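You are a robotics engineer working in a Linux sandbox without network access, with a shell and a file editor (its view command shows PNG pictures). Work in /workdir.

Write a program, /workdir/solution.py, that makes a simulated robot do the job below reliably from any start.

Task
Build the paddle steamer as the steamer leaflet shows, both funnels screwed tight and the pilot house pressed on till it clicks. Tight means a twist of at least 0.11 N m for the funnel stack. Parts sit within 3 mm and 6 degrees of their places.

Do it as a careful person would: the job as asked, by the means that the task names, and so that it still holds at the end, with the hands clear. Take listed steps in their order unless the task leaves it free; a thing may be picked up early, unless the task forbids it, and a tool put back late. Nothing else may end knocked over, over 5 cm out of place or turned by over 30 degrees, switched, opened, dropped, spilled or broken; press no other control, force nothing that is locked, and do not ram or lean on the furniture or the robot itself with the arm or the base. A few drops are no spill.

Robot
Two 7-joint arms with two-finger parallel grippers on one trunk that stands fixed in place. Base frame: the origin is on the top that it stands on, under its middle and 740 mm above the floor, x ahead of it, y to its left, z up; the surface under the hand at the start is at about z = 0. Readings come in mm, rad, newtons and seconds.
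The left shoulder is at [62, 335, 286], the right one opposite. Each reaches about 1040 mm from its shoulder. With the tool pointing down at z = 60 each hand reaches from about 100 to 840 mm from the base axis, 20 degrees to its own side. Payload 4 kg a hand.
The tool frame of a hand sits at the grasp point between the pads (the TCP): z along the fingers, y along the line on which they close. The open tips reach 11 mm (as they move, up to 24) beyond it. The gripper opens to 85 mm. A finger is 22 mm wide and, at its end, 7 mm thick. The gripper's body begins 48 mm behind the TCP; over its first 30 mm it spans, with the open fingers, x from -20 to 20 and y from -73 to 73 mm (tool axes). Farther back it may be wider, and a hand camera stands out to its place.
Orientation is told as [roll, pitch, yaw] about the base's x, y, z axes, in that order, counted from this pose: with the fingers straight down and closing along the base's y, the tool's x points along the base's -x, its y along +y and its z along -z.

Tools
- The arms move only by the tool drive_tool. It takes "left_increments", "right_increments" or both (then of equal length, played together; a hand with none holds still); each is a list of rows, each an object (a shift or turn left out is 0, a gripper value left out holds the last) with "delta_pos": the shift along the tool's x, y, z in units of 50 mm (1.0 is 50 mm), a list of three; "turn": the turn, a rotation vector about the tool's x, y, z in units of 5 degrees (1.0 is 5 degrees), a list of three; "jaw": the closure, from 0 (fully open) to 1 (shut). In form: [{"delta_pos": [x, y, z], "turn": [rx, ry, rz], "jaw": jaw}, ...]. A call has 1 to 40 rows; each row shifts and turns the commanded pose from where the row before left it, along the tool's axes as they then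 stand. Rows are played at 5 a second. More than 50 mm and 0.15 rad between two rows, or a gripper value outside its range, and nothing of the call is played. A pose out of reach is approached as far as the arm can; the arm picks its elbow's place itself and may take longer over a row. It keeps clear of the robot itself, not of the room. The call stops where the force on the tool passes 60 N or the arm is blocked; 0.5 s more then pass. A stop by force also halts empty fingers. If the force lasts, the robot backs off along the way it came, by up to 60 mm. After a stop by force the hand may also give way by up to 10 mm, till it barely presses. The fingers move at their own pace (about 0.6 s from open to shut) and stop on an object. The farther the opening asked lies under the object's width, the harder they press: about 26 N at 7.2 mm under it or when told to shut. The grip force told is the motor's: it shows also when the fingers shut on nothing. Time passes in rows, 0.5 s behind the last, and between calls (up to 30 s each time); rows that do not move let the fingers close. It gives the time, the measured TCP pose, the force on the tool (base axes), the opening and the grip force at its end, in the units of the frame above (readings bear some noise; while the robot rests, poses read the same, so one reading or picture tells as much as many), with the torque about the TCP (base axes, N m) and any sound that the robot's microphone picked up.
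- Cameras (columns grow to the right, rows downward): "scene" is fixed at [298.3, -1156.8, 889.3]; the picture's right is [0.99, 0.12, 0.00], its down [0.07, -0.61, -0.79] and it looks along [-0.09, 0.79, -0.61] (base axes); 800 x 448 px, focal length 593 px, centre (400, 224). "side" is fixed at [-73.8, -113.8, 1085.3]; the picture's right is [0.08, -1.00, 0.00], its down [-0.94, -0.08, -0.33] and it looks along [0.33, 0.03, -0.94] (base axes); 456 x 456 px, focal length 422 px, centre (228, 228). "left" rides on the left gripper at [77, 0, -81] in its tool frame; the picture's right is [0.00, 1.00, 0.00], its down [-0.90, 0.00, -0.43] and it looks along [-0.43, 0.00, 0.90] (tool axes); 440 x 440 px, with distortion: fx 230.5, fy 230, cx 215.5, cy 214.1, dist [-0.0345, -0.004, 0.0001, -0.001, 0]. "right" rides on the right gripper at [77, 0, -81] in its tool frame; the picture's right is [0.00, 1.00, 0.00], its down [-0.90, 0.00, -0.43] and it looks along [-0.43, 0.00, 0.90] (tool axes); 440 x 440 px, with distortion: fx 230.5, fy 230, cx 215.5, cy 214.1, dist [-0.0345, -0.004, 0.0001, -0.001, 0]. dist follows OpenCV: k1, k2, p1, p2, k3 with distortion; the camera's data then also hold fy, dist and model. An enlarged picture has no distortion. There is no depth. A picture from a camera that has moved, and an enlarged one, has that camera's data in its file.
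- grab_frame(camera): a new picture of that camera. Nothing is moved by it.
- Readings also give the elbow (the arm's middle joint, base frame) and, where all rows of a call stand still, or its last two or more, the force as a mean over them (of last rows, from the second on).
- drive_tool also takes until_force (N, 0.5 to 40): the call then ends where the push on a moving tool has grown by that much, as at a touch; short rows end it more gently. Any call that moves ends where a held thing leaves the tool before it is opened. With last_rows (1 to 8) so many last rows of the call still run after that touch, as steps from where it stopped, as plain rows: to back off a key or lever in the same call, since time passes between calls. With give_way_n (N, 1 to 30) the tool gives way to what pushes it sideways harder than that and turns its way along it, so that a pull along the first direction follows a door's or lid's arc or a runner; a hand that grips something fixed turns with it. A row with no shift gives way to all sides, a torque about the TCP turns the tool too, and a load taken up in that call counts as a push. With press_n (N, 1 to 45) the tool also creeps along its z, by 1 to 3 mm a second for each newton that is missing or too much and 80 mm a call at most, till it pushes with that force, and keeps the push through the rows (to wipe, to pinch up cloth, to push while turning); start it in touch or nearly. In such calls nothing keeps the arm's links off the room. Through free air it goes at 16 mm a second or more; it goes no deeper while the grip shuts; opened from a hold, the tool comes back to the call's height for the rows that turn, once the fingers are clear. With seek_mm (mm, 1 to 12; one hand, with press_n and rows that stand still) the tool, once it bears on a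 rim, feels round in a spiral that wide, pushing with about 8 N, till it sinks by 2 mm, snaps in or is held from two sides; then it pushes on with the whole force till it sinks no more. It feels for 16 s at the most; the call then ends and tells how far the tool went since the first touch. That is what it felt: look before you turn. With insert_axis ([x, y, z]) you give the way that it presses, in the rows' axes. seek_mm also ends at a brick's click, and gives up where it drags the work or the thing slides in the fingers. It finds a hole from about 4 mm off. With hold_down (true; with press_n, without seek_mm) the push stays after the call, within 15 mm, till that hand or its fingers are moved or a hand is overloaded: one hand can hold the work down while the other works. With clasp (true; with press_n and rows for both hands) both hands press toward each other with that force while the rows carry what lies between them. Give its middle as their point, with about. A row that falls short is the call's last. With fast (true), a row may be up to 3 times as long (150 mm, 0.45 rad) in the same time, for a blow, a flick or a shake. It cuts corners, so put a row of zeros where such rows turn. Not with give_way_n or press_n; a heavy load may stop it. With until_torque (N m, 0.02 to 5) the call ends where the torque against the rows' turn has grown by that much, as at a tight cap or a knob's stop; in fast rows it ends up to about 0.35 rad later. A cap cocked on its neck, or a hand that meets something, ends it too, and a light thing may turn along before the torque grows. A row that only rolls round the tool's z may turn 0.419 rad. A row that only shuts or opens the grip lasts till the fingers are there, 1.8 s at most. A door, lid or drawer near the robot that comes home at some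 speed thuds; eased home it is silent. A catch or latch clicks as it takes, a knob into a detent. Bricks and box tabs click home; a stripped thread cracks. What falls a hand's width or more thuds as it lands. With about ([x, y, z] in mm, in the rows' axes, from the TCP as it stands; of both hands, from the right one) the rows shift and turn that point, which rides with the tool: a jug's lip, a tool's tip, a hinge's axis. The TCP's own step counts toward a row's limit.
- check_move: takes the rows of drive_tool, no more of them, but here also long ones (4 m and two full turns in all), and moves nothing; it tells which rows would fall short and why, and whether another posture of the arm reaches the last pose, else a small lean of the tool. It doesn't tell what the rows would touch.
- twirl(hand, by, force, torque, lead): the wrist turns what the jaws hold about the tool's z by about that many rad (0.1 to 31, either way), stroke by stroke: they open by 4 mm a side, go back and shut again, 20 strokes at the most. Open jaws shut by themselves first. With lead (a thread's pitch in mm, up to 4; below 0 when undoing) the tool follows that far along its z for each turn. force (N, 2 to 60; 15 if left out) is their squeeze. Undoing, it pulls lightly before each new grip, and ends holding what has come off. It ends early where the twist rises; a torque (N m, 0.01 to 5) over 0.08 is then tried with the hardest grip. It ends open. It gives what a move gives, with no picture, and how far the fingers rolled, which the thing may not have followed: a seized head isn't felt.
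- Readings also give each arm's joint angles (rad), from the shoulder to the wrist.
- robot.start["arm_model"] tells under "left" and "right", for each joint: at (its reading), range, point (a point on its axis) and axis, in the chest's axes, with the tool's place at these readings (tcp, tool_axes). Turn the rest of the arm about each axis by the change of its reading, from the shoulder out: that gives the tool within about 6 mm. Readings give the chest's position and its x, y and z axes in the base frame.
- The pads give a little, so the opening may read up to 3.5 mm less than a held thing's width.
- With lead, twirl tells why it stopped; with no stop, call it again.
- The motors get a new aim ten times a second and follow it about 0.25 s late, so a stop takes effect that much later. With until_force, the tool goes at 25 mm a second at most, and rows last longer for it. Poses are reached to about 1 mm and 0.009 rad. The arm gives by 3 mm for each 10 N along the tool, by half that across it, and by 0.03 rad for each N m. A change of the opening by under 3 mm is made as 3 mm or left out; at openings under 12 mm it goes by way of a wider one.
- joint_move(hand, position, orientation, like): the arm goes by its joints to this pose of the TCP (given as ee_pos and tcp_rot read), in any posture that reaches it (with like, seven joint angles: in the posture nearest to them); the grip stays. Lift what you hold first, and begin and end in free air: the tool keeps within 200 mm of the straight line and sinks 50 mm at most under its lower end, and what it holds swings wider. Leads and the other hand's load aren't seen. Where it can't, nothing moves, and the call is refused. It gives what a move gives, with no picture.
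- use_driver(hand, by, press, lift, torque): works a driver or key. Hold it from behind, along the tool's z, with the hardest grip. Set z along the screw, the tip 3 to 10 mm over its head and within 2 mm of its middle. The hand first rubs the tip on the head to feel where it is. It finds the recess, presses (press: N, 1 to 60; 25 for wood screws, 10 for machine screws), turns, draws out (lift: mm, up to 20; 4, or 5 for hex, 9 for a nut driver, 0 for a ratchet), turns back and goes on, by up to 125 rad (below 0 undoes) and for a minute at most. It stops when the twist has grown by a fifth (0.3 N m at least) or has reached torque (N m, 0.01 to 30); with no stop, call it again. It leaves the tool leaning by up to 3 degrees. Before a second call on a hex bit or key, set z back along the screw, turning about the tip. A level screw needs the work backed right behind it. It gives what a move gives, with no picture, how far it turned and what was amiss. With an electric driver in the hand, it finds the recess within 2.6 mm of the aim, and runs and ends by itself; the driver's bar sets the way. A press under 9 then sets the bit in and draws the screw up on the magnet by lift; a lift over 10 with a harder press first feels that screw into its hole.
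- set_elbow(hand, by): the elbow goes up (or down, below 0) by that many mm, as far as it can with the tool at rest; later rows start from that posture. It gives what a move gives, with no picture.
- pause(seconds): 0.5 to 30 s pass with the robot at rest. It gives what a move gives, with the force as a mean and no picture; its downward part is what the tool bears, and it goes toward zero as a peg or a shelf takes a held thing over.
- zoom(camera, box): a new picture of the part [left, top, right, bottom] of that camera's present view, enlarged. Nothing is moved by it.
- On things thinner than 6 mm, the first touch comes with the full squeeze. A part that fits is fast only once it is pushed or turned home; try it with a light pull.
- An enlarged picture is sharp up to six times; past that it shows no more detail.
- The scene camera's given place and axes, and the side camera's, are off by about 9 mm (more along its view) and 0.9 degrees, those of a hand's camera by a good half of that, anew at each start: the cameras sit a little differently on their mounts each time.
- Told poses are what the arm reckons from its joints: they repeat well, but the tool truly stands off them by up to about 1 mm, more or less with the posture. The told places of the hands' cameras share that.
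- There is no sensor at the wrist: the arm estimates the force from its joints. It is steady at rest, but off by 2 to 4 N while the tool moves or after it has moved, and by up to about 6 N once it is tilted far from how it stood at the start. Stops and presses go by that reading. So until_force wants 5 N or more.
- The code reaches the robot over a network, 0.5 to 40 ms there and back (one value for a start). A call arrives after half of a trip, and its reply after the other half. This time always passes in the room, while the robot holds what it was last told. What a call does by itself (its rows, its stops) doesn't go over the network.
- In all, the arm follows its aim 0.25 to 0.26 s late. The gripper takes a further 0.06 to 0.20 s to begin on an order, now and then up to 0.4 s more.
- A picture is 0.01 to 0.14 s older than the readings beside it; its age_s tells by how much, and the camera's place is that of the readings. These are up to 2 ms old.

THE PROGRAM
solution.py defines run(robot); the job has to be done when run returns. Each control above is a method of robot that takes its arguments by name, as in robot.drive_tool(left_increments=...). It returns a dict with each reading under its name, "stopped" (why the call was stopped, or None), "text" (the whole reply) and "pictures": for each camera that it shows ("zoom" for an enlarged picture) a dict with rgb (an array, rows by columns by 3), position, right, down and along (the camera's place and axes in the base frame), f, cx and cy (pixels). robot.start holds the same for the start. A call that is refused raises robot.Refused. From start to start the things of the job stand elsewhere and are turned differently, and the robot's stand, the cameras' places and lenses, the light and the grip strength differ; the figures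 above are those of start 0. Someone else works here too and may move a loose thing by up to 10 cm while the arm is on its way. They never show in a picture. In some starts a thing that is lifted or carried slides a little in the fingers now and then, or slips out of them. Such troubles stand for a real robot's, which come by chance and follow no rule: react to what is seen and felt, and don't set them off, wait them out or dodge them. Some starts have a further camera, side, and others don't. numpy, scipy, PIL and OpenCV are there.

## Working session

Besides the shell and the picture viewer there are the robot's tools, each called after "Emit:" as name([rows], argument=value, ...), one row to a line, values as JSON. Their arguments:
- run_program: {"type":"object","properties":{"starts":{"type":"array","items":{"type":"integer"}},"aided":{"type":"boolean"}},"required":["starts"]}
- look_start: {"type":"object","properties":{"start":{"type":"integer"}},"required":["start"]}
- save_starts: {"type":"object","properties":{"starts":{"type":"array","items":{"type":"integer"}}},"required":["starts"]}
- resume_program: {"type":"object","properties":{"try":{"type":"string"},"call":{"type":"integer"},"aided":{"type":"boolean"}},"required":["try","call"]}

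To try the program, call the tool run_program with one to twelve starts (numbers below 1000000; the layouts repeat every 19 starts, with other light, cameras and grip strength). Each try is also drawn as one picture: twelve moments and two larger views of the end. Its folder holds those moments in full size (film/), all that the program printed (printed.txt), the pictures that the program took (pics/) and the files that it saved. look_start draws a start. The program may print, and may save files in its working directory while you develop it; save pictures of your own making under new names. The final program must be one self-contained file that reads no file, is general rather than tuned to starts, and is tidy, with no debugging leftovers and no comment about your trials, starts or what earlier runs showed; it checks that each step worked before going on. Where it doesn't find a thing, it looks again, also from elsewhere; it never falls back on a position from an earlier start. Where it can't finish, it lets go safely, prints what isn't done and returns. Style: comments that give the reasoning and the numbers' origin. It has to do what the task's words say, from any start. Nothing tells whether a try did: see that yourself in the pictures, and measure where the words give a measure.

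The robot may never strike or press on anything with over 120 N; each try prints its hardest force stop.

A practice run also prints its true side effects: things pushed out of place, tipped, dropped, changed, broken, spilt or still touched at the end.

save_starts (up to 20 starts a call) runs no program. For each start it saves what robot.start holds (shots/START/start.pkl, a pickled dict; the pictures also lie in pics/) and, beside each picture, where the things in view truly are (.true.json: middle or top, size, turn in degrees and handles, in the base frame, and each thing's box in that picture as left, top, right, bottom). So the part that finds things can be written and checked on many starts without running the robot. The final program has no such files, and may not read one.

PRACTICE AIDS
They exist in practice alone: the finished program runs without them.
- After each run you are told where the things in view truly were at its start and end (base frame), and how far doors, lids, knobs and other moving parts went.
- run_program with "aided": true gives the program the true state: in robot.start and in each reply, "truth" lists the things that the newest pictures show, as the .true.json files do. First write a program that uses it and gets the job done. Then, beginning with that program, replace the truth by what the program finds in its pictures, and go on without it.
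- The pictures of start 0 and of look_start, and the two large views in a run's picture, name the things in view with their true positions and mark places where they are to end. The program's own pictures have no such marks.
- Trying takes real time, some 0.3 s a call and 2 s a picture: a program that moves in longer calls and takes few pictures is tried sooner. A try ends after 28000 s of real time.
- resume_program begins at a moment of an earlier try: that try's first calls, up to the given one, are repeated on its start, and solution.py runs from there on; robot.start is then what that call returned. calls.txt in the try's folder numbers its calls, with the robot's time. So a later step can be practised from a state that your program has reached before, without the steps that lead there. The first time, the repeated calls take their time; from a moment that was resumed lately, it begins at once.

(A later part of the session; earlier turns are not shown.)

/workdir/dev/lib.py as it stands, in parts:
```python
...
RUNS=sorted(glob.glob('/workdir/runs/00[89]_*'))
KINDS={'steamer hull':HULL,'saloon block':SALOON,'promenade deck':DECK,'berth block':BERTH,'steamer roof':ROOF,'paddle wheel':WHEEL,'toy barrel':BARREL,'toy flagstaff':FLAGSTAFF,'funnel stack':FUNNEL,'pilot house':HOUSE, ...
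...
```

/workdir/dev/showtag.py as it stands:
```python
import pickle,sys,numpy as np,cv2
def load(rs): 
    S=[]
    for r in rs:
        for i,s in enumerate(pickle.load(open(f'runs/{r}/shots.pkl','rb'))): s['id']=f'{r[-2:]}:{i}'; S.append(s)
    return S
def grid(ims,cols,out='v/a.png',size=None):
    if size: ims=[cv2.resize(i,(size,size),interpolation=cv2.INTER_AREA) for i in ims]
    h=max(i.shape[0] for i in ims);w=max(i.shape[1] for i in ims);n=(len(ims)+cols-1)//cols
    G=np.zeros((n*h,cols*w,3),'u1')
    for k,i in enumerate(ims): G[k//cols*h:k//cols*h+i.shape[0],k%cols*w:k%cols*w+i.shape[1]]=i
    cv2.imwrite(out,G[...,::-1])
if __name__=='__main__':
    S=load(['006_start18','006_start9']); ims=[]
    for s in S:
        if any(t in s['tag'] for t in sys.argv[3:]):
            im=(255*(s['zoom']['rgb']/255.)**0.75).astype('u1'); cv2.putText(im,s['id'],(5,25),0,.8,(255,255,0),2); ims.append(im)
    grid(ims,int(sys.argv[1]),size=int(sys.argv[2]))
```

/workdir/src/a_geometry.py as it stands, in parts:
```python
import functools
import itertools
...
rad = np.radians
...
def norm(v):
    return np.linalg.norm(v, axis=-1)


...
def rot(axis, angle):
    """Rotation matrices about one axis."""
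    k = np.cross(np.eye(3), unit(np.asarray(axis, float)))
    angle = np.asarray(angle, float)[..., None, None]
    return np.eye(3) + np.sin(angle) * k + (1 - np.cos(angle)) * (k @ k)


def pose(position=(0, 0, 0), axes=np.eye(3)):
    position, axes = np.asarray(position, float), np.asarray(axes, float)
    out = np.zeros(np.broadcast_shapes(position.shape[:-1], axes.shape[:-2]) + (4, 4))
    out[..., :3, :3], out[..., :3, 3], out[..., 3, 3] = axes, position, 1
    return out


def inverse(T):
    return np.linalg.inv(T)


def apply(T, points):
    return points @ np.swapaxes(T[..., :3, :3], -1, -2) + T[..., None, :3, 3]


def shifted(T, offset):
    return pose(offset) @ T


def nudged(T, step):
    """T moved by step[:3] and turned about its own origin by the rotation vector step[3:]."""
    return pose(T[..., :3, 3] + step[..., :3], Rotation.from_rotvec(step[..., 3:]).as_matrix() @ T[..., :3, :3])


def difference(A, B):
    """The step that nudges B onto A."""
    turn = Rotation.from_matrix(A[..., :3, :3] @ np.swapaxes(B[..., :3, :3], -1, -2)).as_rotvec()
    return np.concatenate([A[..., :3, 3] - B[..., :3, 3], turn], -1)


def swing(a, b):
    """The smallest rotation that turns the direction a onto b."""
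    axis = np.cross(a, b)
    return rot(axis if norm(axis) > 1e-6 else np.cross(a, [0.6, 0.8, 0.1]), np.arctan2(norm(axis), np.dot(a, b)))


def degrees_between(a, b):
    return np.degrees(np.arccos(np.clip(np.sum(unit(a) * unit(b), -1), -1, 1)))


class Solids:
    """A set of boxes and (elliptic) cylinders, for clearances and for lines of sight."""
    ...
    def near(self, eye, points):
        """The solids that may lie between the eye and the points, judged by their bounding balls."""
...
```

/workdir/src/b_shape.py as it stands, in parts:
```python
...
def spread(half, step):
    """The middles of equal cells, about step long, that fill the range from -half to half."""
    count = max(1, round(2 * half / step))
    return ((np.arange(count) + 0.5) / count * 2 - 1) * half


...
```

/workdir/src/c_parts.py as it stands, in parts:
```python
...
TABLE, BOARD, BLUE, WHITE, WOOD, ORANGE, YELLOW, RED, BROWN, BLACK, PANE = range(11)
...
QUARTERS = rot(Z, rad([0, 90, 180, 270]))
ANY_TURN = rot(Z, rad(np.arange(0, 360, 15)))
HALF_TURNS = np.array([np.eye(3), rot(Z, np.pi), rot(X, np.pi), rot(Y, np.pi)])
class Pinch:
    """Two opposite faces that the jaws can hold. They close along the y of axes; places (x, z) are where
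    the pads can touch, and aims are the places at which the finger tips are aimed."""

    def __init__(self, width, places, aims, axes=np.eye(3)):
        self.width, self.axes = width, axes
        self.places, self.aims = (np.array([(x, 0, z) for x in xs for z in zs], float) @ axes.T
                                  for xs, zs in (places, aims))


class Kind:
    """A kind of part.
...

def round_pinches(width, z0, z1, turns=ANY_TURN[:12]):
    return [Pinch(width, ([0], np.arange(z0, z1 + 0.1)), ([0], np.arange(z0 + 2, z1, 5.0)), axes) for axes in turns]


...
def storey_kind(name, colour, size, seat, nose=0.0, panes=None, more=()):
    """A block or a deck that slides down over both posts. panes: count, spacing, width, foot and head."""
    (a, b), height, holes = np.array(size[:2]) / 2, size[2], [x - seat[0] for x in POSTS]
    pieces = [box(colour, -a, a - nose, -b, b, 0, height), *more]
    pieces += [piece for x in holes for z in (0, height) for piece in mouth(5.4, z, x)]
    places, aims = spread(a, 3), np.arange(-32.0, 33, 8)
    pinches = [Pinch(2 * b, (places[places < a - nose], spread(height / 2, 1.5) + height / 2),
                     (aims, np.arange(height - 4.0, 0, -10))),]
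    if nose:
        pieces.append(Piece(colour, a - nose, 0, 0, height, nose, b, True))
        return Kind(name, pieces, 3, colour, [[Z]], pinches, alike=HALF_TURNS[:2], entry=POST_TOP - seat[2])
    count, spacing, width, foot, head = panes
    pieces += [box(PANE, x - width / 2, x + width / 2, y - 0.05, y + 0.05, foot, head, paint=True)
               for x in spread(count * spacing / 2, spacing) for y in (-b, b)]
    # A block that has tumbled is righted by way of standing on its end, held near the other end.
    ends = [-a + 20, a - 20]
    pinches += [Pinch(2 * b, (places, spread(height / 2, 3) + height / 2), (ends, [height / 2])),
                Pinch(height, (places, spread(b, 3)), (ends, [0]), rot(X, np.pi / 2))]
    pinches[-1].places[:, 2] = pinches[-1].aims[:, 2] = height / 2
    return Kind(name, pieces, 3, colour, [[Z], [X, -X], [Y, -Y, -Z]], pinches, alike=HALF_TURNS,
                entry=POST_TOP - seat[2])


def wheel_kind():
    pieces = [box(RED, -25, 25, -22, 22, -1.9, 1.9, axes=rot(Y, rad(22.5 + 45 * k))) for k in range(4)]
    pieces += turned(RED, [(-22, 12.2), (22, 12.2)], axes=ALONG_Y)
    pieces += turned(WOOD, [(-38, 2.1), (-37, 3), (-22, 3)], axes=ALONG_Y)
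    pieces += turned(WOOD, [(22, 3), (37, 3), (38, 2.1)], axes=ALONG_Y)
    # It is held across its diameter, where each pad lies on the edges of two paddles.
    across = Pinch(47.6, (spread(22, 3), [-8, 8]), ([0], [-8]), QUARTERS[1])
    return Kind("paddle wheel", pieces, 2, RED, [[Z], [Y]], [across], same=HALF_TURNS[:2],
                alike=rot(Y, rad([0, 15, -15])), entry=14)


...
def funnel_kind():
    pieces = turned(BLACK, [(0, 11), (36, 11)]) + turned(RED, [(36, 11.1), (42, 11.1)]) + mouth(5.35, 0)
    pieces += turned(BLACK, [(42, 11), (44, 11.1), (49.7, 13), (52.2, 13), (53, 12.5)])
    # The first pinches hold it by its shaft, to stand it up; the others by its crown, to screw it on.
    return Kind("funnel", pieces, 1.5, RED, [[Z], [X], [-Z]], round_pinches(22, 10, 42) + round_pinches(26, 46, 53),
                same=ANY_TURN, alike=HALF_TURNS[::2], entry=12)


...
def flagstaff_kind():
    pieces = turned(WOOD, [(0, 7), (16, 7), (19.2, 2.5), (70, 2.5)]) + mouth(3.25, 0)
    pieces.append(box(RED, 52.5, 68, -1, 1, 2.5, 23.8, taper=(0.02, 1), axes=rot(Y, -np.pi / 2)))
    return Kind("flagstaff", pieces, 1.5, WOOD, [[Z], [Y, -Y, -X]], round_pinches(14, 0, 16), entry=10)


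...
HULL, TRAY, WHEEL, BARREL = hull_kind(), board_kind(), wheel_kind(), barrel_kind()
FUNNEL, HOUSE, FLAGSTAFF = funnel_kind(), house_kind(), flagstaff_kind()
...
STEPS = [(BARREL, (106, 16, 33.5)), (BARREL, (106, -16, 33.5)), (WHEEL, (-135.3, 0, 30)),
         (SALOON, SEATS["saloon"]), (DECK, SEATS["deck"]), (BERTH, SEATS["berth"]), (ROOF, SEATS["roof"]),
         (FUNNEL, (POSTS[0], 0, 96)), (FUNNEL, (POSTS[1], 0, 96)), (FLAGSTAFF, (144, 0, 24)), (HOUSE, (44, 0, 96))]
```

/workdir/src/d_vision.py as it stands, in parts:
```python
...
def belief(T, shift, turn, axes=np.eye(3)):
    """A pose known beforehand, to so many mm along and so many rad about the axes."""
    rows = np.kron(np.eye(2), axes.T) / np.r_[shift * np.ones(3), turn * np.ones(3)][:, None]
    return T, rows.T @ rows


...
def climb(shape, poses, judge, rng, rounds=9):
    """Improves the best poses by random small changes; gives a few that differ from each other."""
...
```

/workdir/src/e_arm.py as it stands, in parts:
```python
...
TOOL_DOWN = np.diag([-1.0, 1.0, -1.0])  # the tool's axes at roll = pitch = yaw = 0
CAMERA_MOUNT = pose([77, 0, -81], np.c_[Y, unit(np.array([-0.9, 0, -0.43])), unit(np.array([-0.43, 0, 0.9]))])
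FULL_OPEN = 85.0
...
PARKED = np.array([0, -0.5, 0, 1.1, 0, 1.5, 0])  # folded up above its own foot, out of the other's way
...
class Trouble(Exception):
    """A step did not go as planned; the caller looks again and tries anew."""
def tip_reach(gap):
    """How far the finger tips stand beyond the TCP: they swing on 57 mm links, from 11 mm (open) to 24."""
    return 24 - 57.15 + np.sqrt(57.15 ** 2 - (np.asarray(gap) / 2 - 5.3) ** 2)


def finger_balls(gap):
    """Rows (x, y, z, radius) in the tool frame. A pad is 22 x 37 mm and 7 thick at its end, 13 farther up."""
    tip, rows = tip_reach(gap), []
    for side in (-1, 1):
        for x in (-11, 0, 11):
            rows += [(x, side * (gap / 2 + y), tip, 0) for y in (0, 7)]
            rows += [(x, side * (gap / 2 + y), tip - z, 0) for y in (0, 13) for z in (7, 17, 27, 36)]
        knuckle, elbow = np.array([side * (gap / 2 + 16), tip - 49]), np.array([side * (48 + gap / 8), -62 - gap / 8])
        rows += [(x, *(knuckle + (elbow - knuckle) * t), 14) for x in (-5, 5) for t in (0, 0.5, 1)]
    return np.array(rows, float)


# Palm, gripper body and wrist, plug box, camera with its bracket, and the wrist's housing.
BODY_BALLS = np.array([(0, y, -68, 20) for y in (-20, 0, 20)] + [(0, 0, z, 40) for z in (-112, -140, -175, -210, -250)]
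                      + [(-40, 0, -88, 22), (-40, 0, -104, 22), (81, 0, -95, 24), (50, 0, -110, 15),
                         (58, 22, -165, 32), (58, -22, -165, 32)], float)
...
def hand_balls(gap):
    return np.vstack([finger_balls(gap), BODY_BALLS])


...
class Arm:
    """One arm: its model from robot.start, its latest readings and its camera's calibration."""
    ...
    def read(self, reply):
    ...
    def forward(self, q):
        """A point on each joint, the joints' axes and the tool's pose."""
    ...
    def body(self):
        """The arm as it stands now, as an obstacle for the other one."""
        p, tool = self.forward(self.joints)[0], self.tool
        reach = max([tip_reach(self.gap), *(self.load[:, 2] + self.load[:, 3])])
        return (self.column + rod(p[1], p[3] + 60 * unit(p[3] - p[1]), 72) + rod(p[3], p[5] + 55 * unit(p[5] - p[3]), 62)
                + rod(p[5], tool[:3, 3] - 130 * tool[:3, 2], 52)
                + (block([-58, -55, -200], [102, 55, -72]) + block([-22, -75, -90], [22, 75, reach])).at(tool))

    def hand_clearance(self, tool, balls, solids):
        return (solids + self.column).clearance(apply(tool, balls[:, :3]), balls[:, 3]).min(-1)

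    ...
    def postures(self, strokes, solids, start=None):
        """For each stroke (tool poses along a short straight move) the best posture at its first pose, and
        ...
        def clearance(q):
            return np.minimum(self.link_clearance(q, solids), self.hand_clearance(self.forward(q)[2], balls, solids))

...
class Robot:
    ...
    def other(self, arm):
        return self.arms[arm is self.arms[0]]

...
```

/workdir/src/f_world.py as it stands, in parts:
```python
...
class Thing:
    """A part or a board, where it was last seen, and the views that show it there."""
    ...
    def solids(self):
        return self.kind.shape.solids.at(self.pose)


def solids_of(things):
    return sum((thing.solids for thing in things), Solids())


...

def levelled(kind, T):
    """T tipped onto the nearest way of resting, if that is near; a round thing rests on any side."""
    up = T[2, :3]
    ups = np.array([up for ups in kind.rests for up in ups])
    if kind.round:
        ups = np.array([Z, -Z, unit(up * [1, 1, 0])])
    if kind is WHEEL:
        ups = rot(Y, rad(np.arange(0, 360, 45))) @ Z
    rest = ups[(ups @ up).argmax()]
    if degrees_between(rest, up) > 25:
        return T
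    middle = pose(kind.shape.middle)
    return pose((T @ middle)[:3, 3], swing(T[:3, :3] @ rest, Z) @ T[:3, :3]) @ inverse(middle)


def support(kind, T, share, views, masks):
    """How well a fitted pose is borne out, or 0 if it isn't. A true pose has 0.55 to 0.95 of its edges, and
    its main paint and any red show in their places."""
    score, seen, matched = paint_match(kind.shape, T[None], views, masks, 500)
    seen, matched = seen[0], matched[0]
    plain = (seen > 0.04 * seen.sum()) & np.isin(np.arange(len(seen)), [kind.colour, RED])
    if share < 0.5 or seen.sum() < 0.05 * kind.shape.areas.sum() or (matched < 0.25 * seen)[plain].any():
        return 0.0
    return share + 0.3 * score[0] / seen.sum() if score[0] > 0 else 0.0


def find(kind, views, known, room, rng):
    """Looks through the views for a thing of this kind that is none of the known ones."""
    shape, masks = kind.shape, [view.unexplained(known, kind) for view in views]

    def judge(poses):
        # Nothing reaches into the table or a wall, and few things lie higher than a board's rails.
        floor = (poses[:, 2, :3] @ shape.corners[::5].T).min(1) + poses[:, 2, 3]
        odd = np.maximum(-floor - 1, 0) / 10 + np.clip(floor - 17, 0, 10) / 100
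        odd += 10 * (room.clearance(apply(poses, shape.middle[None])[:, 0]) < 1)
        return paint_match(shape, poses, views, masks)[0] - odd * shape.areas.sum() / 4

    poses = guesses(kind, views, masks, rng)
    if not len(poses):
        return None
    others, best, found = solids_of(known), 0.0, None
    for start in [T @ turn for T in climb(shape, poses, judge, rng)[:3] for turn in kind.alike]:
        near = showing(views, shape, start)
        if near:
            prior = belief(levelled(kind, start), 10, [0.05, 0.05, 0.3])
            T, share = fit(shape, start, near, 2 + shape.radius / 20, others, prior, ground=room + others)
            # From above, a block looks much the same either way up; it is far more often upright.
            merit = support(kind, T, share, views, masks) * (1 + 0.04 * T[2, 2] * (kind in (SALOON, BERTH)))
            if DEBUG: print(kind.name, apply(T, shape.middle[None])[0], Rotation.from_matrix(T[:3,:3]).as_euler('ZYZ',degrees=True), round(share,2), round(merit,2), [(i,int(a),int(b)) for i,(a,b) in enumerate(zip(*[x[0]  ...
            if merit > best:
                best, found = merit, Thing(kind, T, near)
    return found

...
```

View /workdir/start0/pics/000_side.png

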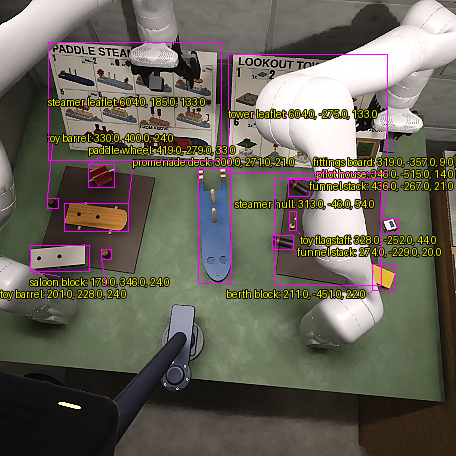

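View /workdir/start0/pics/000_scene.png

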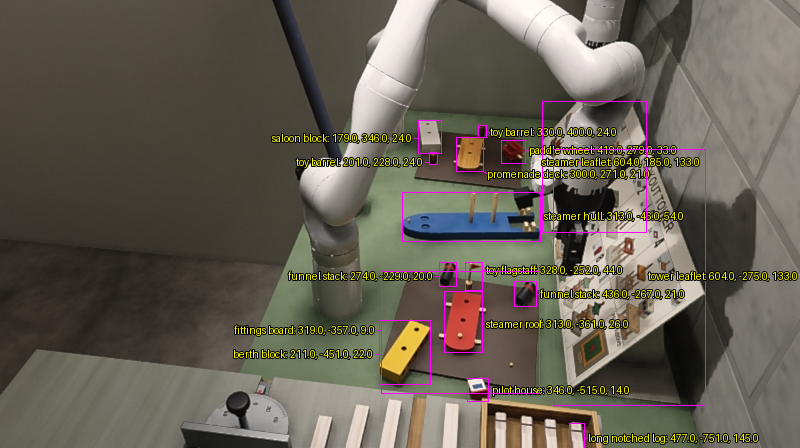

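```bash
cd /workdir; df -h . | tail -1; python3 - <<'E'
import re
p='src/c_parts.py';s=open(p).read()
s=s.replace('''    the pads can touch, and aims are the places at which the finger tips are aimed."""

    def __init__(self, width, places, aims, axes=np.eye(3)):
        self.width, self.axes = width, axes
''','''    the pads can touch, and aims are the places at which the finger tips are aimed. A hold has to cover
    at least that share of the places that a pad can cover."""

    def __init__(self, width, places, aims, axes=np.eye(3), least=0.2):
        self.width, self.axes, self.least = width, axes, least
''')
s=s.replace("(aims, np.arange(height - 4.0, 0, -10))),]","(aims, np.arange(height - 6.0, 0, -10)), least=0.4 if nose else 0.2)]")
s=s.replace('''([0], [-8]), QUARTERS[1])
    return Kind("paddle wheel", pieces, 2, RED, [[Z], [Y]], [across], same=HALF_TURNS[:2],
                alike=rot(Y, rad([0, 15, -15])), entry=14)''','''([0], [-8, 0]), QUARTERS[1], least=0.6)
    spins = rot(Y, rad(np.arange(0, 360, 45)))
    return Kind("paddle wheel", pieces, 2, RED, [[Z], [0.82 * Y + 0.57 * Z]], [across],
                same=np.concatenate([spins, spins @ HALF_TURNS[1]]), alike=rot(Y, rad([0, 15, -15])), entry=14)''')
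s=s.replace("round_pinches(14, 0, 16), entry=10)","round_pinches(14, 0, 16),\n                alike=QUARTERS, entry=10)")
s=s.replace("([0], np.arange(z0 + 2, z1, 5.0)), axes) for axes in turns]","([0], np.arange(z0 + 2, z1, 5.0)), axes, 0.45)\n            for axes in turns]")
open(p,'w').write(s)

p='src/e_arm.py';s=open(p).read()
s=s.replace('''        knuckle, elbow =''','''        rows += [(x, side * (gap / 2 + 3.5), tip - 3.5, 3.5) for x in (-5.5, 5.5)]
        rows += [(x, side * (gap / 2 + 6.5), tip - z, 6.5) for x in (-4.5, 4.5) for z in (12, 22, 32)]
        knuckle, elbow =''')
s=s.replace('''BODY_BALLS = np.array([(0, y, -68, 20) for y in (-20, 0, 20)] + [(0, 0, z, 40) for z in (-112, -140, -175, -210, -250)]
''','''BODY_BALLS = np.array([(x, y, -55, 7) for x in (-13, 0, 13) for y in (-13, 0, 13)]
                      + [(0, y, -68, 20) for y in (-20, 0, 20)] + [(0, 0, z, 40) for z in (-112, -140, -175, -210, -250)]
''')
open(p,'w').write(s)

p='src/f_world.py';s=open(p).read()
s=s[:s.index('def levelled')]+'''def tidied(kind, T):
    """Of the poses that can't be told from T, the one whose z, and then whose x, points up most."""
    if kind.round:
        T = T @ pose(axes=rot(Z, np.arctan2(T[2, 1], T[2, 0]) * (abs(T[2, 2]) < 0.99)))
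    same = T @ kind.same
    return same[(same[:, 2, 2] + 0.3 * same[:, 2, 0].round(1)).argmax()]


def rest_of(kind, T):
    """The nearest way of resting: its quarter turns from upright, and T tipped onto it if that is near."""
    T, middle = tidied(kind, T), pose(kind.shape.middle)
    rank, up = max(((rank, up) for rank, ups in enumerate(kind.rests) for up in ups), key=lambda r: r[1] @ T[2, :3])
    turn = swing(T[:3, :3] @ up, Z) if degrees_between(up, T[2, :3]) < 25 else np.eye(3)
    return rank, pose((T @ middle)[:3, 3], turn @ T[:3, :3]) @ inverse(middle)


'''+s[s.index('def support'):]
s=s.replace('''    for start in [T @ turn for T in climb(shape, poses, judge, rng)[:3] for turn in kind.alike]:
''','''    for start in [tidied(kind, T @ turn) for T in climb(shape, poses, judge, rng)[:3] for turn in kind.alike]:
''').replace("belief(levelled(kind, start), 10","belief(rest_of(kind, start)[1], 10")
open(p,'w').write(s)
E
cat > src/g_plan.py <<'E'

# ----------------------------------------------------------------------------------------------
# Planning: how to hold a part so that the hand has room both where it lies and where it goes.
# The hand comes down on a part, and puts it down, along a vertical stroke.
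# ----------------------------------------------------------------------------------------------

Plan = collections.namedtuple("Plan", "cost arm grip width goal")
MARGINS = (8.0, 5.5, 3.5, 2.0)  # how far each open pad may stand off the part
LEAST_ROOM = 1.2  # round the fingers: about what a pose is reached to
HEADROOM = 28.0  # over the tallest thing, for all moves across the table


@functools.cache
def grips(kind):
    """Every way to hold a kind: tool poses in the part's frame, the widths held, and costs for holds
    that cover little of the part or lie far from its middle."""
    turns, found = rot(Y, rad(np.arange(0, 360, 15))), []
    turns = np.concatenate([turns, turns @ HALF_TURNS[1]])
    for pinch in kind.pinches:
        tip, balls = tip_reach(pinch.width), hand_balls(pinch.width)
        tools = pose(pinch.aims[:, None, None], pinch.axes @ turns[:, None]) @ pose(np.outer([-1.5, 1, 3.5, 6, 9] - tip, Z))
        tools = tools.reshape(-1, 4, 4)
        places = apply(inverse(tools), pinch.places)
        touch = (np.abs(places[..., 0]) < 11) & (np.abs(places[..., 2] - (tip - 18.5)) < 18)
        cover = touch.sum(1) / touch.sum(1).max()
        lever = norm(touch @ pinch.places / np.maximum(touch.sum(1), 1)[:, None] - kind.shape.middle * Z)
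        keep = cover >= pinch.least
        keep[keep] = kind.shape.solids.clearance(apply(tools[keep], balls[:, :3]), balls[:, 3], 1).min(1) > -0.6
        found.append((tools[keep], np.full(keep.sum(), pinch.width), (1.5 * (1 - cover) + lever / 40)[keep]))
    return [np.concatenate(column) for column in zip(*found)]


def tilt(tools):
    return degrees_between(tools[..., :3, 2], -Z)


def risen(tools, balls, top):
    """The tool poses lifted till all the balls have headroom over a height."""
    lowest = (apply(tools, balls[:, :3])[..., 2] - balls[:, 3]).min(-1)
    return shifted(tools, np.maximum(top + HEADROOM - lowest, 0)[..., None] * Z)


def room_round(tools, gap, solids):
    """The hand's least clearance on its way down to these poses. All but the fingers wants 3 mm more."""
    balls = hand_balls(gap)
    points = apply(tools, balls[:, :3])[..., None, :, :] + np.outer([0, 14, 35], Z)[:, None]
    return solids.clearance(points, balls[:, 3] + 3 * (balls[:, 3] > 6.5), 6).min((-1, -2))


def opening(tools, width, solids):
    """For each tool pose the best gap for the open jaws, and a cost for being cramped."""
    shut = room_round(tools, width, solids)
    costs = np.full((len(MARGINS), len(tools)), np.inf)
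    for cost, margin in zip(costs, MARGINS):
        todo = (shut > LEAST_ROOM) & (costs.min(0) > 2 / margin)
        room = np.minimum(shut[todo], room_round(tools[todo], min(width + 2 * margin, FULL_OPEN), solids))
        cost[todo] = np.where(room > LEAST_ROOM, 2 / margin + 2 / np.maximum(room, 1) - 0.33, np.inf)
    return np.minimum(width + 2 * np.array(MARGINS)[costs.argmin(0)], FULL_OPEN), costs.min(0)


def stroke_costs(arm, tools, widths, solids, top, start=None):
    """What strokes down to these tool poses cost the arm and the hand; infinite where they can't be made."""
    high = risen(tools, hand_balls(FULL_OPEN), top + 30)
    q, costs = arm.postures(np.stack([high, nudged(tools, difference(high, tools) / 2), tools], 1), solids, start)
    costs[arm.hand_clearance(high, hand_balls(40), solids) < 8] = np.inf
    for width in np.unique(widths):
        rows = (widths == width) & (costs < np.inf)
        costs[rows] += opening(tools[rows], width, solids + arm.column)[1]
    return q, costs


def slant_cost(tools):
    """For a leaning tool, and for a camera that sees the finger tips at a flat angle."""
    sight = tools[..., :3, :3] @ (22 * Z - CAMERA_MOUNT[:3, 3])
    return (tilt(tools) / 35) ** 2 + np.maximum(degrees_between(sight, -Z) - 45, 0) / 60


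def best_plan(arm, thing, goals, goal_costs, solids, top, most_tilt, rng):
    """The cheapest way for this arm to bring a thing to one of the goal poses, or None. The tool may
    lean by most_tilt degrees: the first where it takes the thing, the second where it puts it."""
    tools, widths, costs = grips(thing.kind)
    picks = thing.pose @ tools
    # Pads that don't close level would have to get under the part.
    keep = (tilt(picks) < most_tilt[0]) & (np.abs(picks[:, 2, 1]) < 0.45)
    tools, widths, picks = tools[keep], widths[keep], picks[keep]
    costs = costs[keep] + slant_cost(picks) + 3 * np.abs(picks[:, 2, 1])
    puts = goals[:, None] @ tools
    put_costs = goal_costs[:, None] + slant_cost(puts) + 3 * np.abs(puts[..., 2, 1])
    put_costs[(tilt(puts) > most_tilt[1]) | (np.abs(tools[:, :2, 3]).max(1) > 0.1) * (most_tilt[1] < 1)] = np.inf
    useful = put_costs.min(0) < np.inf
    q = np.zeros((len(tools), 7))
    q[useful], pick_costs = stroke_costs(arm, picks[useful], widths[useful], solids, top)
    costs[useful] += pick_costs
    totals, best = (put_costs + costs).ravel(), None
    order = np.argsort(totals + rng.uniform(0, 0.3, len(totals)))[:min(np.isfinite(totals).sum(), 12000)]
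    for first in range(0, len(order), 500):
        chunk = order[first:first + 500]
        if best and (best.cost < totals[chunk[0]] + 1 or first >= 3000):
            break
        goal, grip = np.unravel_index(chunk, put_costs.shape)
        cost = totals[chunk] + stroke_costs(arm, puts[goal, grip], widths[grip], solids, top, q[grip])[1]
        k = cost.argmin()
        if cost[k] < (best.cost if best else np.inf):
            best = Plan(cost[k], arm, tools[grip[k]], widths[grip[k]], goals[goal[k]])
    return best


def free_places(thing, ranks, things, room, arms):
    """Poses in which a thing would rest on a flat, roomy spot of the table or a board, with their costs."""
    kind, others = thing.kind, [other for other in things if other is not thing]
    ground = room + solids_of(others) + arms[0].column + arms[1].column
    spots = np.array(list(itertools.product(np.arange(140, 460, 20), np.arange(-560, 680, 20), (0, 9))), float)
    patch = np.concatenate([ANY_TURN[:, 0] * share * (kind.shape.radius + 4) for share in (0.1, 0.4, 0.7, 1)])
    spots = spots[(ground.clearance(spots[:, None] + patch + 3 * Z, reach=3).min(1) > 2)
                  & (ground.clearance(spots[:, None] + patch - Z, reach=3).max(1) < 0)]
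    space = ground.clearance(spots + 100 * Z, reach=100) + solids_of(
        other for other in others if other.kind is not TRAY).clearance(spots, kind.shape.radius, 80)
    costs = (180 - space) / 40 + norm(spots - thing.middle) / 300
    chosen = []
    while len(chosen) < 6 and costs.min(initial=np.inf) < np.inf:
        chosen.append((spots[costs.argmin()], costs.min()))
        costs[norm(spots - chosen[-1][0]) < 70] = np.inf
    goals = []
    for rank in ranks:
        for axes in [turn @ swing(up, Z) for up in kind.rests[rank] for turn in ANY_TURN[::2]]:
            foot = np.r_[(axes @ kind.shape.middle)[:2], (kind.shape.corners @ axes[2]).min()]
            goals += [(pose(spot - foot, axes), cost + 3 * rank) for spot, cost in chosen]
    if not goals:
        raise Trouble(f"there is no free place for the {kind.name}")
    return map(np.array, zip(*goals))
E
sed -i 's/^import functools/import collections\nimport functools/' src/a_geometry.py
cat > dev/t5.py <<'E'
exec(open('/workdir/dev/lib.py').read())
W=pickle.load(open('dev/worlds.pkl','rb'));rng=np.random.default_rng(0)
def truth_pose(t,K):
    R=rot(Z,rad(t['yaw']))
    if t['tilt']>20 and K is not WHEEL: R=R@rot(Y,rad(t['tilt']))
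    return pose(np.array(t['centre'])-R@K.shape.middle,R)
for r in RUNS:
    if len(sys.argv)>1 and r[-2:] not in sys.argv[1:]: continue
    n=int(r[-2:]);st=pickle.load(open(f'/workdir/shots/{n%19}/start.pkl','rb'));arms=[Arm(st,h) for h in ('left','right')]
    for a in arms: a.joints=PARKED.copy();a.tool=a.forward(a.joints)[2]
    room=Solids(*W[r][0]);KS=list(KINDS.values());things=[];found=[(KS[i],T) for i,T in W[r][1]]
    for t in pickle.load(open(r+'/truth.pkl','rb')):
        K=KINDS.get(t['name'])
        if K is None: continue
        th=Thing(K,truth_pose(t,K))
        if t['tilt']>20:
            c=[T for k,T in found if k is K and norm(Thing(k,T).middle-t['centre'])<8]
            if c: th=Thing(K,c[0]);th.pose=shifted(th.pose,t['centre']-th.middle)
        th.pose=tidied(K,th.pose);things.append(th)
    hull=[t for t in things if t.kind is HULL][0];row=[];t0=time.time()
    for K,seat in STEPS:
        th=[t for t in things if t.kind is K and t.seat is None][0]
        for k in range(3):
            top=max(apply(t.pose,t.kind.shape.corners)[:,2].max() for t in things)
            S=room+solids_of(t for t in things if t is not th)
            def plan(goals,costs,tl):
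                ps=[best_plan(a,th,goals,costs,S+b.body(),top,tl,rng) for a,b in (arms,arms[::-1])]
                return min([p for p in ps if p],key=lambda p:p.cost,default=None)
            goals=hull.pose@pose(seat)@K.same
            p=plan(goals,np.zeros(len(goals)),(47,0.5 if K is FUNNEL else 32));direct=p is not None
            if not p: p=plan(*free_places(th,range(rest_of(K,th.pose)[0]+1),things,room,arms),(62,62))
            if not p: row.append(K.name[:4]+':FAIL');break
            g=opening((th.pose@p.grip)[None],p.width,S)[0][0];m=(g-p.width)/2;a,b=tilt(th.pose@p.grip),tilt(p.goal@p.grip)
            if len(sys.argv)>1: print(K.name,p.arm.name,round(p.cost,1),(p.grip@[0,0,tip_reach(p.width),1])[:3],p.width,m,int(a),int(b),p.goal[:3,3])
            if p.cost>(5 if direct else 10) or m<5 or direct and max(a,b)>10: row.append(f"{K.name[:4]}:{p.arm.name[0]}{'' if direct else '*'}{p.cost:.1f} m{m:.0f} {a:.0f}/{b:.0f}")
            th.pose=tidied(K,p.goal)
            if direct: break
        th.seat=pose(seat);th.pose=tidied(K,hull.pose@th.seat)
    print(n%19,' | '.join(row),f'{time.time()-t0:.0f}s',flush=True)
E
python3 dev/t5.py 38
```

```text
/dev/vda        252G  2.6G   79G   4% /
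barrel left 2.3 [ 0.  0. -5.] 22.4 8.0 0 0 [210.79 -78.39  33.4 ]
barrel right 1.5 [-0.  0. -5.] 22.4 8.0 0 0 [205.79 -46.78  33.4 ]
paddle wheel left 1.5 [ 0.  0. -9.] 47.6 8.0 0 0 [446.62 -24.84  29.9 ]
saloon block right 4.9 [50.39  0.   16.45] 52.0 8.0 14 14 [319.9  -44.91  23.9 ]
promenade deck right 2.0 [ 0.   0.  -1.5] 60.0 8.0 0 0 [317.43 -45.3   53.9 ]
berth block left 3.4 [-31.74   0.     9.03] 42.0 8.0 15 15 [320.89 -44.75  61.9 ]
roof left 2.6 [ 0.91  0.   -1.38] 56.0 8.0 15 15 [315.95 -45.53  87.9 ]
funnel left 4.9 [-3.5  0.  48. ] 26 8.0 0 0 [ 206.75 -342.95   21.48]
funnel left 4.5 [-1.  0. 48.] 26 8.0 0 0 [ 206.75 -342.95   21.48]
funnel left 4.5 [-1.  0. 48.] 26 8.0 0 0 [ 206.75 -342.95   21.48]
funnel right 4.5 [-3.5  0.  27. ] 22 8.0 2 0 [ 406.75 -342.95   21.48]
funnel right 4.4 [-3.5  0.  27. ] 22 8.0 0 0 [ 406.75 -342.95   21.48]
funnel right 4.4 [-3.5  0.  27. ] 22 8.0 0 0 [ 406.75 -342.95   21.48]
flagstaff left 2.5 [0. 0. 6.] 14 8.0 0 0 [170.76 -68.53  23.9 ]
pilot house right 5.0 [-1.  0. 28.] 30 8.0 3 0 [ 354.98 -540.     14.9 ]
pilot house right 4.5 [-9.  0. 28.] 30 8.0 0 0 [ 354.98 -540.     14.9 ]
pilot house right 4.5 [-9.  0. 28.] 30 8.0 0 0 [ 354.98 -540.     14.9 ]
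0 salo:r4.9 m8 15/15 | bert:l3.4 m8 15/15 | roof:l2.6 m8 15/15 10s
```

```bash
cd /workdir; python3 - <<'E'
p='src/g_plan.py';s=open(p).read()
s=s.replace('''        touch = (np.abs(places[..., 0]) < 11) & (np.abs(places[..., 2] - (tip - 18.5)) < 18)
        cover = touch.sum(1) / touch.sum(1).max()
        lever = norm(touch @ pinch.places / np.maximum(touch.sum(1), 1)[:, None] - kind.shape.middle * Z)
''','''        inside = np.minimum(11 - np.abs(places[..., 0]), 18.5 - np.abs(places[..., 2] - (tip - 18.5)))
        touch = np.clip(inside / 4, 0, 1)  # a place near the pad's rim is soon lost
        cover = touch.sum(1) / touch.sum(1).max()
        lever = norm(touch @ pinch.places / (touch.sum(1)[:, None] + 1e-9) - kind.shape.middle * Z)
''').replace("(1.5 * (1 - cover) + lever / 40)[keep]))","0.35 / cover[keep] + lever[keep] / 25))")
s=s.replace("def free_places(thing, ranks, things, room, arms):","def free_places(thing, rank, things, room, arms):")
s=s.replace('''    for rank in ranks:
        for axes in [turn @ swing(up, Z) for up in kind.rests[rank] for turn in ANY_TURN[::2]]:
            foot = np.r_[(axes @ kind.shape.middle)[:2], (kind.shape.corners @ axes[2]).min()]
            goals += [(pose(spot - foot, axes), cost + 3 * rank) for spot, cost in chosen]
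''','''    for axes in [turn @ swing(up, Z) for up in kind.rests[rank] for turn in ANY_TURN[::2]]:
        foot = np.r_[(axes @ kind.shape.middle)[:2], (kind.shape.corners @ axes[2]).min()]
        goals += [(pose(spot - foot, axes), cost) for spot, cost in chosen]
''')
s=s.replace("+ 3 * np.abs(picks[:, 2, 1])\n","+ 3 * np.abs(picks[:, 2, 1]) + norm(thing.middle - arm.shoulder) / 150\n")
open(p,'w').write(s)
p='src/e_arm.py';s=open(p).read()
s=s.replace("[(x, y, -55, 7) for x in (-13, 0, 13) for y in (-13, 0, 13)]","[(x, y, -54.5, 6.5) for x in (-13.5, 0, 13.5) for y in (-13, 0, 13)]").replace("[(0, y, -68, 20) for y","[(0, y, -73, 20) for y")
open(p,'w').write(s)
p='src/c_parts.py';s=open(p).read()
s=s.replace("(spread(22, 3), [-8, 8]), ([0], [-8, 0]), QUARTERS[1], least=0.6)","(spread(22, 3), [-9.5, 9.5]), ([0], [-9, 0]), QUARTERS[1], least=0.7)")
s=s.replace("least=0.4 if nose else 0.2)","least=0.35 if nose else 0.15)")
open(p,'w').write(s)
p='dev/t5.py';s=open(p).read()
s=s.replace("            if not p: p=plan(*free_places(th,range(rest_of(K,th.pose)[0]+1),things,room,arms),(62,62))\n","""            for rank in range(rest_of(K,th.pose)[0]+1):
                if not p: p=plan(*free_places(th,rank,things,room,arms),(62,62))
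""").replace("p.cost>(5 if direct else 10)","p.cost>(8 if direct else 14)")
open(p,'w').write(s)
E
python3 dev/t5.py 38; python3 dev/t5.py
```

```text
barrel left 4.9 [ 0.  0. -5.] 22.4 8.0 0 0 [210.79 -78.39  33.4 ]
barrel right 6.0 [-0.  0. -5.] 22.4 8.0 0 0 [205.79 -46.78  33.4 ]
paddle wheel left 4.5 [  0.    0.  -12.5] 47.6 8.0 0 0 [446.62 -24.84  29.9 ]
saloon block right 10.5 [49.09  0.   11.62] 52.0 8.0 14 14 [319.9  -44.91  23.9 ]
promenade deck left 5.7 [-0.91  0.   -1.38] 60.0 8.0 14 14 [317.43 -45.3   53.9 ]
berth block right 7.7 [-7.25  0.   11.3 ] 42.0 8.0 30 30 [320.89 -44.75  61.9 ]
roof right 6.2 [-0.91  0.   -1.38] 56.0 8.0 14 14 [315.95 -45.53  87.9 ]
funnel right 10.4 [-7.79  0.   43.5 ] 26 8.0 30 59 [ 220. -320.    9.]
funnel left 6.4 [0.  0.  8.5] 22 8.0 0 0 [366.32 -37.55  95.9 ]
funnel right 10.0 [-3.03  0.   46.25] 26 8.0 27 59 [ 440. -200.    0.]
funnel right 4.4 [-0.   0.   8.5] 22 8.0 0 0 [314.96 -45.69  95.9 ]
flagstaff right 6.5 [0. 0. 6.] 14 8.0 0 0 [170.76 -68.53  23.9 ]
pilot house right 10.1 [-3.03  0.   26.25] 30 8.0 26 59 [ 340.   -540.      0.05]
pilot house right 5.2 [-0.  -0.  19.5] 30 8.0 0 0 [269.53 -52.89  95.9 ]
0 salo:r10.5 m8 15/15 | prom:l5.7 m8 15/15 | bert:r7.7 m8 30/30 | roof:r6.2 m8 15/15 6s
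0 salo:r10.5 m8 15/15 | prom:l5.7 m8 15/15 | bert:r7.7 m8 30/30 | roof:r6.2 m8 15/15 6s
1 padd:FAIL | salo:l7.6 m8 15/15 | bert:l10.0 m8 30/30 7s
2 padd:l6.2 m8 15/15 | salo:l7.8 m8 30/30 | roof:r6.0 m8 15/15 5s
3 salo:r9.8 m8 0/0 | prom:l5.4 m8 15/15 | bert:r7.8 m8 30/30 | roof:FAIL | flag:l9.1 m8 15/15 | pilo:r5.1 m8 15/15 6s
4 barr:l5.0 m8 15/15 | barr:l6.9 m8 30/30 | salo:l6.5 m8 30/30 | bert:r5.4 m8 15/15 6s
5 salo:l8.6 m8 30/30 | prom:l5.4 m8 15/15 | roof:r5.5 m8 15/15 11s
6 barr:l6.2 m8 15/15 | salo:r8.6 m8 15/15 | bert:r5.6 m8 15/15 | roof:FAIL | flag:r7.0 m8 15/15 7s
7 barr:l7.1 m8 30/30 | barr:l9.3 m8 30/30 | padd:FAIL | salo:l7.6 m8 15/15 | prom:l6.3 m8 15/15 | bert:r5.2 m8 15/15 | roof:r7.5 m8 15/15 7s
8 barr:l5.0 m8 15/15 | padd:l5.9 m8 3/15 | salo:r7.8 m8 15/15 | prom:l5.4 m8 15/15 | bert:r5.7 m6 15/15 5s
9 barr:l6.6 m8 30/30 | salo:l6.1 m8 15/15 | bert:r5.8 m8 15/15 | flag:FAIL 7s
10 barr:l5.1 m8 15/15 | salo:l7.1 m8 30/30 | roof:r6.8 m8 15/15 | flag:FAIL 9s
11 salo:l5.4 m8 15/15 | prom:l5.2 m8 15/15 | bert:l10.4 m8 30/30 | roof:r6.9 m8 15/15 | flag:r6.1 m8 15/15 10s
12 barr:l6.6 m8 30/30 | padd:FAIL | salo:r7.7 m8 15/15 | prom:l5.4 m8 15/15 | bert:r5.5 m8 15/15 | flag:l8.3 m8 15/15 8s
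13 barr:l6.7 m8 30/30 | salo:l5.9 m8 15/15 | bert:r7.9 m8 30/30 | roof:r5.8 m4 0/0 | funn:FAIL 6s
14 barr:l5.1 m8 15/15 | barr:l6.7 m8 30/30 | prom:l5.6 m8 15/15 | bert:l8.8 m8 15/15 7s
15 salo:l7.7 m8 30/30 | roof:r7.6 m8 15/15 | pilo:r5.4 m8 15/15 5s
16 barr:l5.1 m8 15/15 | salo:l5.8 m8 15/15 | roof:FAIL 6s
17 barr:FAIL | salo:r7.3 m8 15/15 | prom:l6.0 m8 15/15 | bert:r6.6 m8 30/30 | roof:FAIL 11s
18 barr:l6.6 m8 30/30 | padd:r7.9 m8 15/15 | salo:l6.2 m8 15/15 | bert:r6.9 m8 30/30 9s
```

```bash
cd /workdir; python3 - <<'E'
p='src/c_parts.py';s=open(p).read()
s=s.replace('''    at least that share of the places that a pad can cover."""

    def __init__(self, width, places, aims, axes=np.eye(3), least=0.2):
        self.width, self.axes, self.least = width, axes, least
''','''    at least that share of the places that a pad can cover. leans: the fingers' angles from straight down."""

    def __init__(self, width, places, aims, axes=np.eye(3), least=0.2, leans=range(0, 360, 15)):
        self.width, self.least = width, least
        self.tools = np.concatenate([axes @ rot(Y, rad(leans)) @ flip for flip in HALF_TURNS[2:]])
''')
s=s.replace('''def round_pinches(width, z0, z1, turns=ANY_TURN[:12]):
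    return [Pinch(width, ([0], np.arange(z0, z1 + 0.1)), ([0], np.arange(z0 + 2, z1, 5.0)), axes, 0.45)
            for axes in turns]''','''def round_pinches(width, z0, z1, **more):
    return [Pinch(width, ([0], np.arange(z0, z1 + 0.1)), ([0], np.arange(z0 + 2, z1, 5.0)), axes, 0.45, **more)
            for axes in ANY_TURN[:12]]''')
s=s.replace('''    # The first pinches hold it by its shaft, to stand it up; the others by its crown, to screw it on.
    return Kind("funnel", pieces, 1.5, RED, [[Z], [X], [-Z]], round_pinches(22, 10, 42) + round_pinches(26, 46, 53),
                same=ANY_TURN, alike=HALF_TURNS[::2], entry=12)''','''    # It is held aslant by its shaft to stand it up, and from above by its crown to screw it on.
    pinches = round_pinches(22, 8, 42, leans=np.r_[30:151:15, 210:331:15]) + round_pinches(26, 44, 53, leans=[0])
    return Kind("funnel", pieces, 1.5, RED, [[Z], [X], [-Z]], pinches, same=ANY_TURN, alike=HALF_TURNS[::2], entry=12)''')
open(p,'w').write(s)
p='src/g_plan.py';s=open(p).read()
s=s.replace('''    turns, found = rot(Y, rad(np.arange(0, 360, 15))), []
    turns = np.concatenate([turns, turns @ HALF_TURNS[1]])
''','''    found = []
''').replace("pinch.axes @ turns[:, None])","pinch.tools[:, None])")
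s=s.replace("put_costs[(tilt(puts) > most_tilt[1]) | (np.abs(tools[:, :2, 3]).max(1) > 0.1) * (most_tilt[1] < 1)] = np.inf","put_costs[tilt(puts) > most_tilt[1]] = np.inf")
open(p,'w').write(s)
E
cat > /tmp/x.py <<'E'
exec(open('/workdir/dev/lib.py').read())
for n,names in ((3,['roof']),(6,['roof']),(16,['roof']),(17,['roof','barrel']),(1,['wheel']),(7,['wheel']),(12,['wheel']),(9,['flag']),(10,['flag']),(13,['funnel'])):
    r=[r for r in RUNS if int(r[-2:])%19==n][0]
    for t in pickle.load(open(r+'/truth.pkl','rb')):
        if any(k in t['name'] for k in names+['steamer leaflet']*0): print(n,t['name'],t['centre'],t['yaw'],t['tilt'],t['foot_top_z'])
st=pickle.load(open(f'/workdir/shots/0/start.pkl','rb'));a=Arm(st,'left');a.joints=PARKED.copy()
for x,y in ((180,346),(300,270),(320,-45),(420,280)):
  for z in (40,110,190):
    tools=pose([x,y,z],rot(Z,rad(np.arange(0,360,45)))@TOOL_DOWN)
    q,c=a.postures(tools[:,None],Solids());print(x,y,z,c,q[c.argmin()])
print(a.low,a.high)
E
python3 /tmp/x.py
```

```text
3 steamer roof [380.0, -333.0, 18.0] -94.0 0 [9.0, 26.0]
6 steamer roof [411.0, -390.0, 18.0] -179.0 0 [9.0, 26.0]
16 steamer roof [294.0, -26.0, 18.0] 18.0 0 [9.0, 26.0]
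17 steamer roof [400.0, -377.0, 18.0] 9.0 0 [9.0, 26.0]
17 toy barrel [293.0, 444.0, 11.0] 178.0 90 [-2.0, 24.0]
17 toy barrel [442.0, 283.0, 24.0] -170.0 0 [9.0, 39.0]
1 paddle wheel [384.0, 605.0, 24.0] -106.0 135 [-10.0, 58.0]
7 paddle wheel [292.0, 645.0, 24.0] 78.0 135 [-10.0, 58.0]
12 paddle wheel [486.0, 263.0, 24.0] 0.0 90 [0.0, 48.0]
9 toy flagstaff [254.0, 6.0, 5.0] 168.0 95 [-7.0, 16.0]
10 toy flagstaff [491.0, -260.0, 17.0] 100.0 67 [-8.0, 42.0]
13 funnel stack [423.0, -145.0, 21.0] -81.0 88 [7.0, 35.0]
13 funnel stack [488.0, -270.0, 12.0] -5.0 87 [-7.0, 30.0]
180 346 40 [inf inf inf inf inf inf inf inf] [-0.13  0.52  0.    2.9   0.   -0.28 -3.01]
180 346 110 [inf inf inf inf inf inf inf inf] [-0.13 -0.02  0.    2.74  0.    0.42 -3.01]
180 346 190 [inf inf inf inf inf inf inf inf] [-0.13 -0.32  0.    2.52  0.    0.94 -3.01]
300 270 40 [inf inf inf inf inf inf inf inf] [ 0.24  0.48  0.    2.49 -0.    0.17  2.9 ]
300 270 110 [1.2  1.01 0.87 0.86 0.86 0.86 0.97 1.13] [0.24 0.23 0.   2.41 0.   0.5  0.54]
300 270 190 [0.82 0.62 0.43 0.39 0.39 0.39 0.55 0.74] [0.24 0.03 0.   2.26 0.   0.85 0.54]
320 -45 40 [0.53 0.35 0.3  0.3  0.3  0.43 0.62 0.72] [ 0.96  0.71 -0.    1.81  0.    0.62  0.61]
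320 -45 110 [0.54 0.35 0.27 0.27 0.27 0.44 0.63 0.75] [ 0.96  0.58 -0.    1.76  0.    0.8   0.61]
320 -45 190 [0.54 0.35 0.24 0.24 0.24 0.44 0.63 0.76] [0.96 0.46 0.   1.65 0.   1.03 0.61]
420 280 40 [0.68 0.49 0.36 0.27 0.27 0.27 0.4  0.56] [ 0.14  0.59  0.    2.13 -0.    0.43  0.65]
420 280 110 [0.73 0.53 0.36 0.24 0.24 0.24 0.4  0.6 ] [0.14 0.42 0.   2.07 0.   0.65 0.65]
420 280 190 [0.76 0.55 0.36 0.21 0.21 0.23 0.43 0.62] [0.14 0.27 0.   1.95 0.   0.92 0.65]
[-3.05 -2.2  -3.05  0.03 -3.05 -2.04 -3.05] [3.05 2.2  3.05 2.53 3.05 2.04 3.05]
```

```bash
cd /workdir; python3 - <<'E'
p='src/c_parts.py';s=open(p).read()
s=s.replace("(aims, np.arange(height - 6.0, 0, -10)), least=0.35 if nose else 0.15)]","(aims, np.arange(height - 5.0, 0, -10)), least=0.15)]")
s=s.replace('''    # It is held across its diameter, where each pad lies on the edges of two paddles.
''','''    # It is held across its diameter, where each pad lies on the edges of two paddles. Where it lies too
    # close to a wall for that, it is first fetched out by the ends of its axle.
    ends = Pinch(76, ([-1, 1], [-1, 1]), ([0], [-3]), least=0.9)
''').replace("[across],","[across, ends],")
open(p,'w').write(s)
E
python3 dev/t5.py | sed 's/m8 //g'
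```

```text
0 salo:r10.5 15/15 | prom:l5.6 15/15 | bert:r7.7 30/30 | roof:r6.2 15/15 6s
1 padd:l*8.1 m4 30/30 | salo:l7.6 15/15 | bert:l10.0 30/30 7s
2 padd:l6.2 15/15 | salo:l7.7 30/30 | roof:r6.1 15/15 5s
3 salo:r9.7 0/0 | prom:l5.3 15/15 | bert:r7.8 30/30 | flag:l9.1 15/15 | pilo:r5.1 15/15 6s
4 barr:l5.0 15/15 | barr:l6.9 30/30 | salo:l6.5 30/30 | bert:r5.4 15/15 6s
5 salo:l8.6 30/30 | prom:l5.4 15/15 | roof:r5.5 15/15 12s
6 barr:l6.1 15/15 | salo:r8.6 15/15 | bert:r5.6 15/15 | flag:r7.0 15/15 7s
7 barr:l7.1 30/30 | barr:l8.7 30/30 | padd:l*6.6 m4 16/15 | salo:l7.6 15/15 | prom:l6.1 15/15 | bert:r5.3 15/15 7s
8 barr:l5.0 15/15 | padd:l5.9 3/15 | salo:r7.8 15/15 | prom:l5.4 15/15 | bert:r5.7 m6 15/15 5s
9 barr:l6.6 30/30 | salo:l6.1 15/15 | bert:r5.9 15/15 | flag:FAIL 8s
10 barr:l5.1 15/15 | padd:l*5.6 m4 0/0 | padd:l*5.8 m4 0/0 | padd:l*5.8 m4 0/0 | salo:l7.1 30/30 | roof:r6.8 15/15 | flag:FAIL 8s
11 salo:l5.4 15/15 | prom:l5.2 15/15 | bert:l10.5 30/30 | roof:r6.9 15/15 | flag:r6.1 15/15 9s
12 barr:l6.6 30/30 | padd:l*5.7 m4 0/0 | prom:l5.3 15/15 | bert:r5.6 15/15 | flag:l8.3 15/15 9s
13 barr:l6.7 30/30 | salo:l5.9 15/15 | prom:l5.6 15/15 | bert:r8.0 30/30 | roof:r5.7 m4 0/0 | funn:FAIL 5s
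14 barr:l5.1 15/15 | barr:l6.7 30/30 | prom:l5.6 15/15 | bert:l8.8 15/15 8s
15 salo:l7.7 30/30 | pilo:r5.4 15/15 5s
16 barr:l5.1 15/15 | salo:l5.8 15/15 6s
17 barr:FAIL | salo:r7.3 15/15 | prom:l5.9 15/15 | bert:r6.7 30/30 9s
18 barr:l6.6 30/30 | padd:l*5.4 m4 0/0 | padd:r7.9 15/15 | salo:l6.2 15/15 | bert:r7.0 30/30 8s
```

```bash
cd /workdir; ls shots/10 shots/10/pics shots/9/pics; python3 - <<'E'
import pickle,cv2,numpy as np,sys
sys.path.insert(0,'dev')
from showtag import grid
ims=[]
for n in (10,9,13,17):
    st=pickle.load(open(f'shots/{n}/start.pkl','rb'))
    p=st['pictures'];print(n,list(p))
    im=p['scene']['rgb'][40:448,230:680];ims.append(cv2.resize((255*(im/255.)**.8).astype('u1'),None,fx=1.4,fy=1.4,interpolation=2))
grid(ims,2)
E
```

```text
shots/10:
pics
start.pkl

shots/10/pics:
000_left.json
000_left.png
000_left.true.json
000_right.json
000_right.png
000_right.true.json
000_scene.json
000_scene.png
000_scene.true.json
000_side.json
000_side.png
000_side.true.json

shots/9/pics:
000_left.json
000_left.png
000_left.true.json
000_right.json
000_right.png
000_right.true.json
000_scene.json
000_scene.png
000_scene.true.json
000_side.json
000_side.png
000_side.true.json
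10 ['scene', 'right', 'left', 'side']
9 ['scene', 'right', 'left', 'side']
13 ['scene', 'right', 'left', 'side']
17 ['scene', 'right', 'left', 'side']
```

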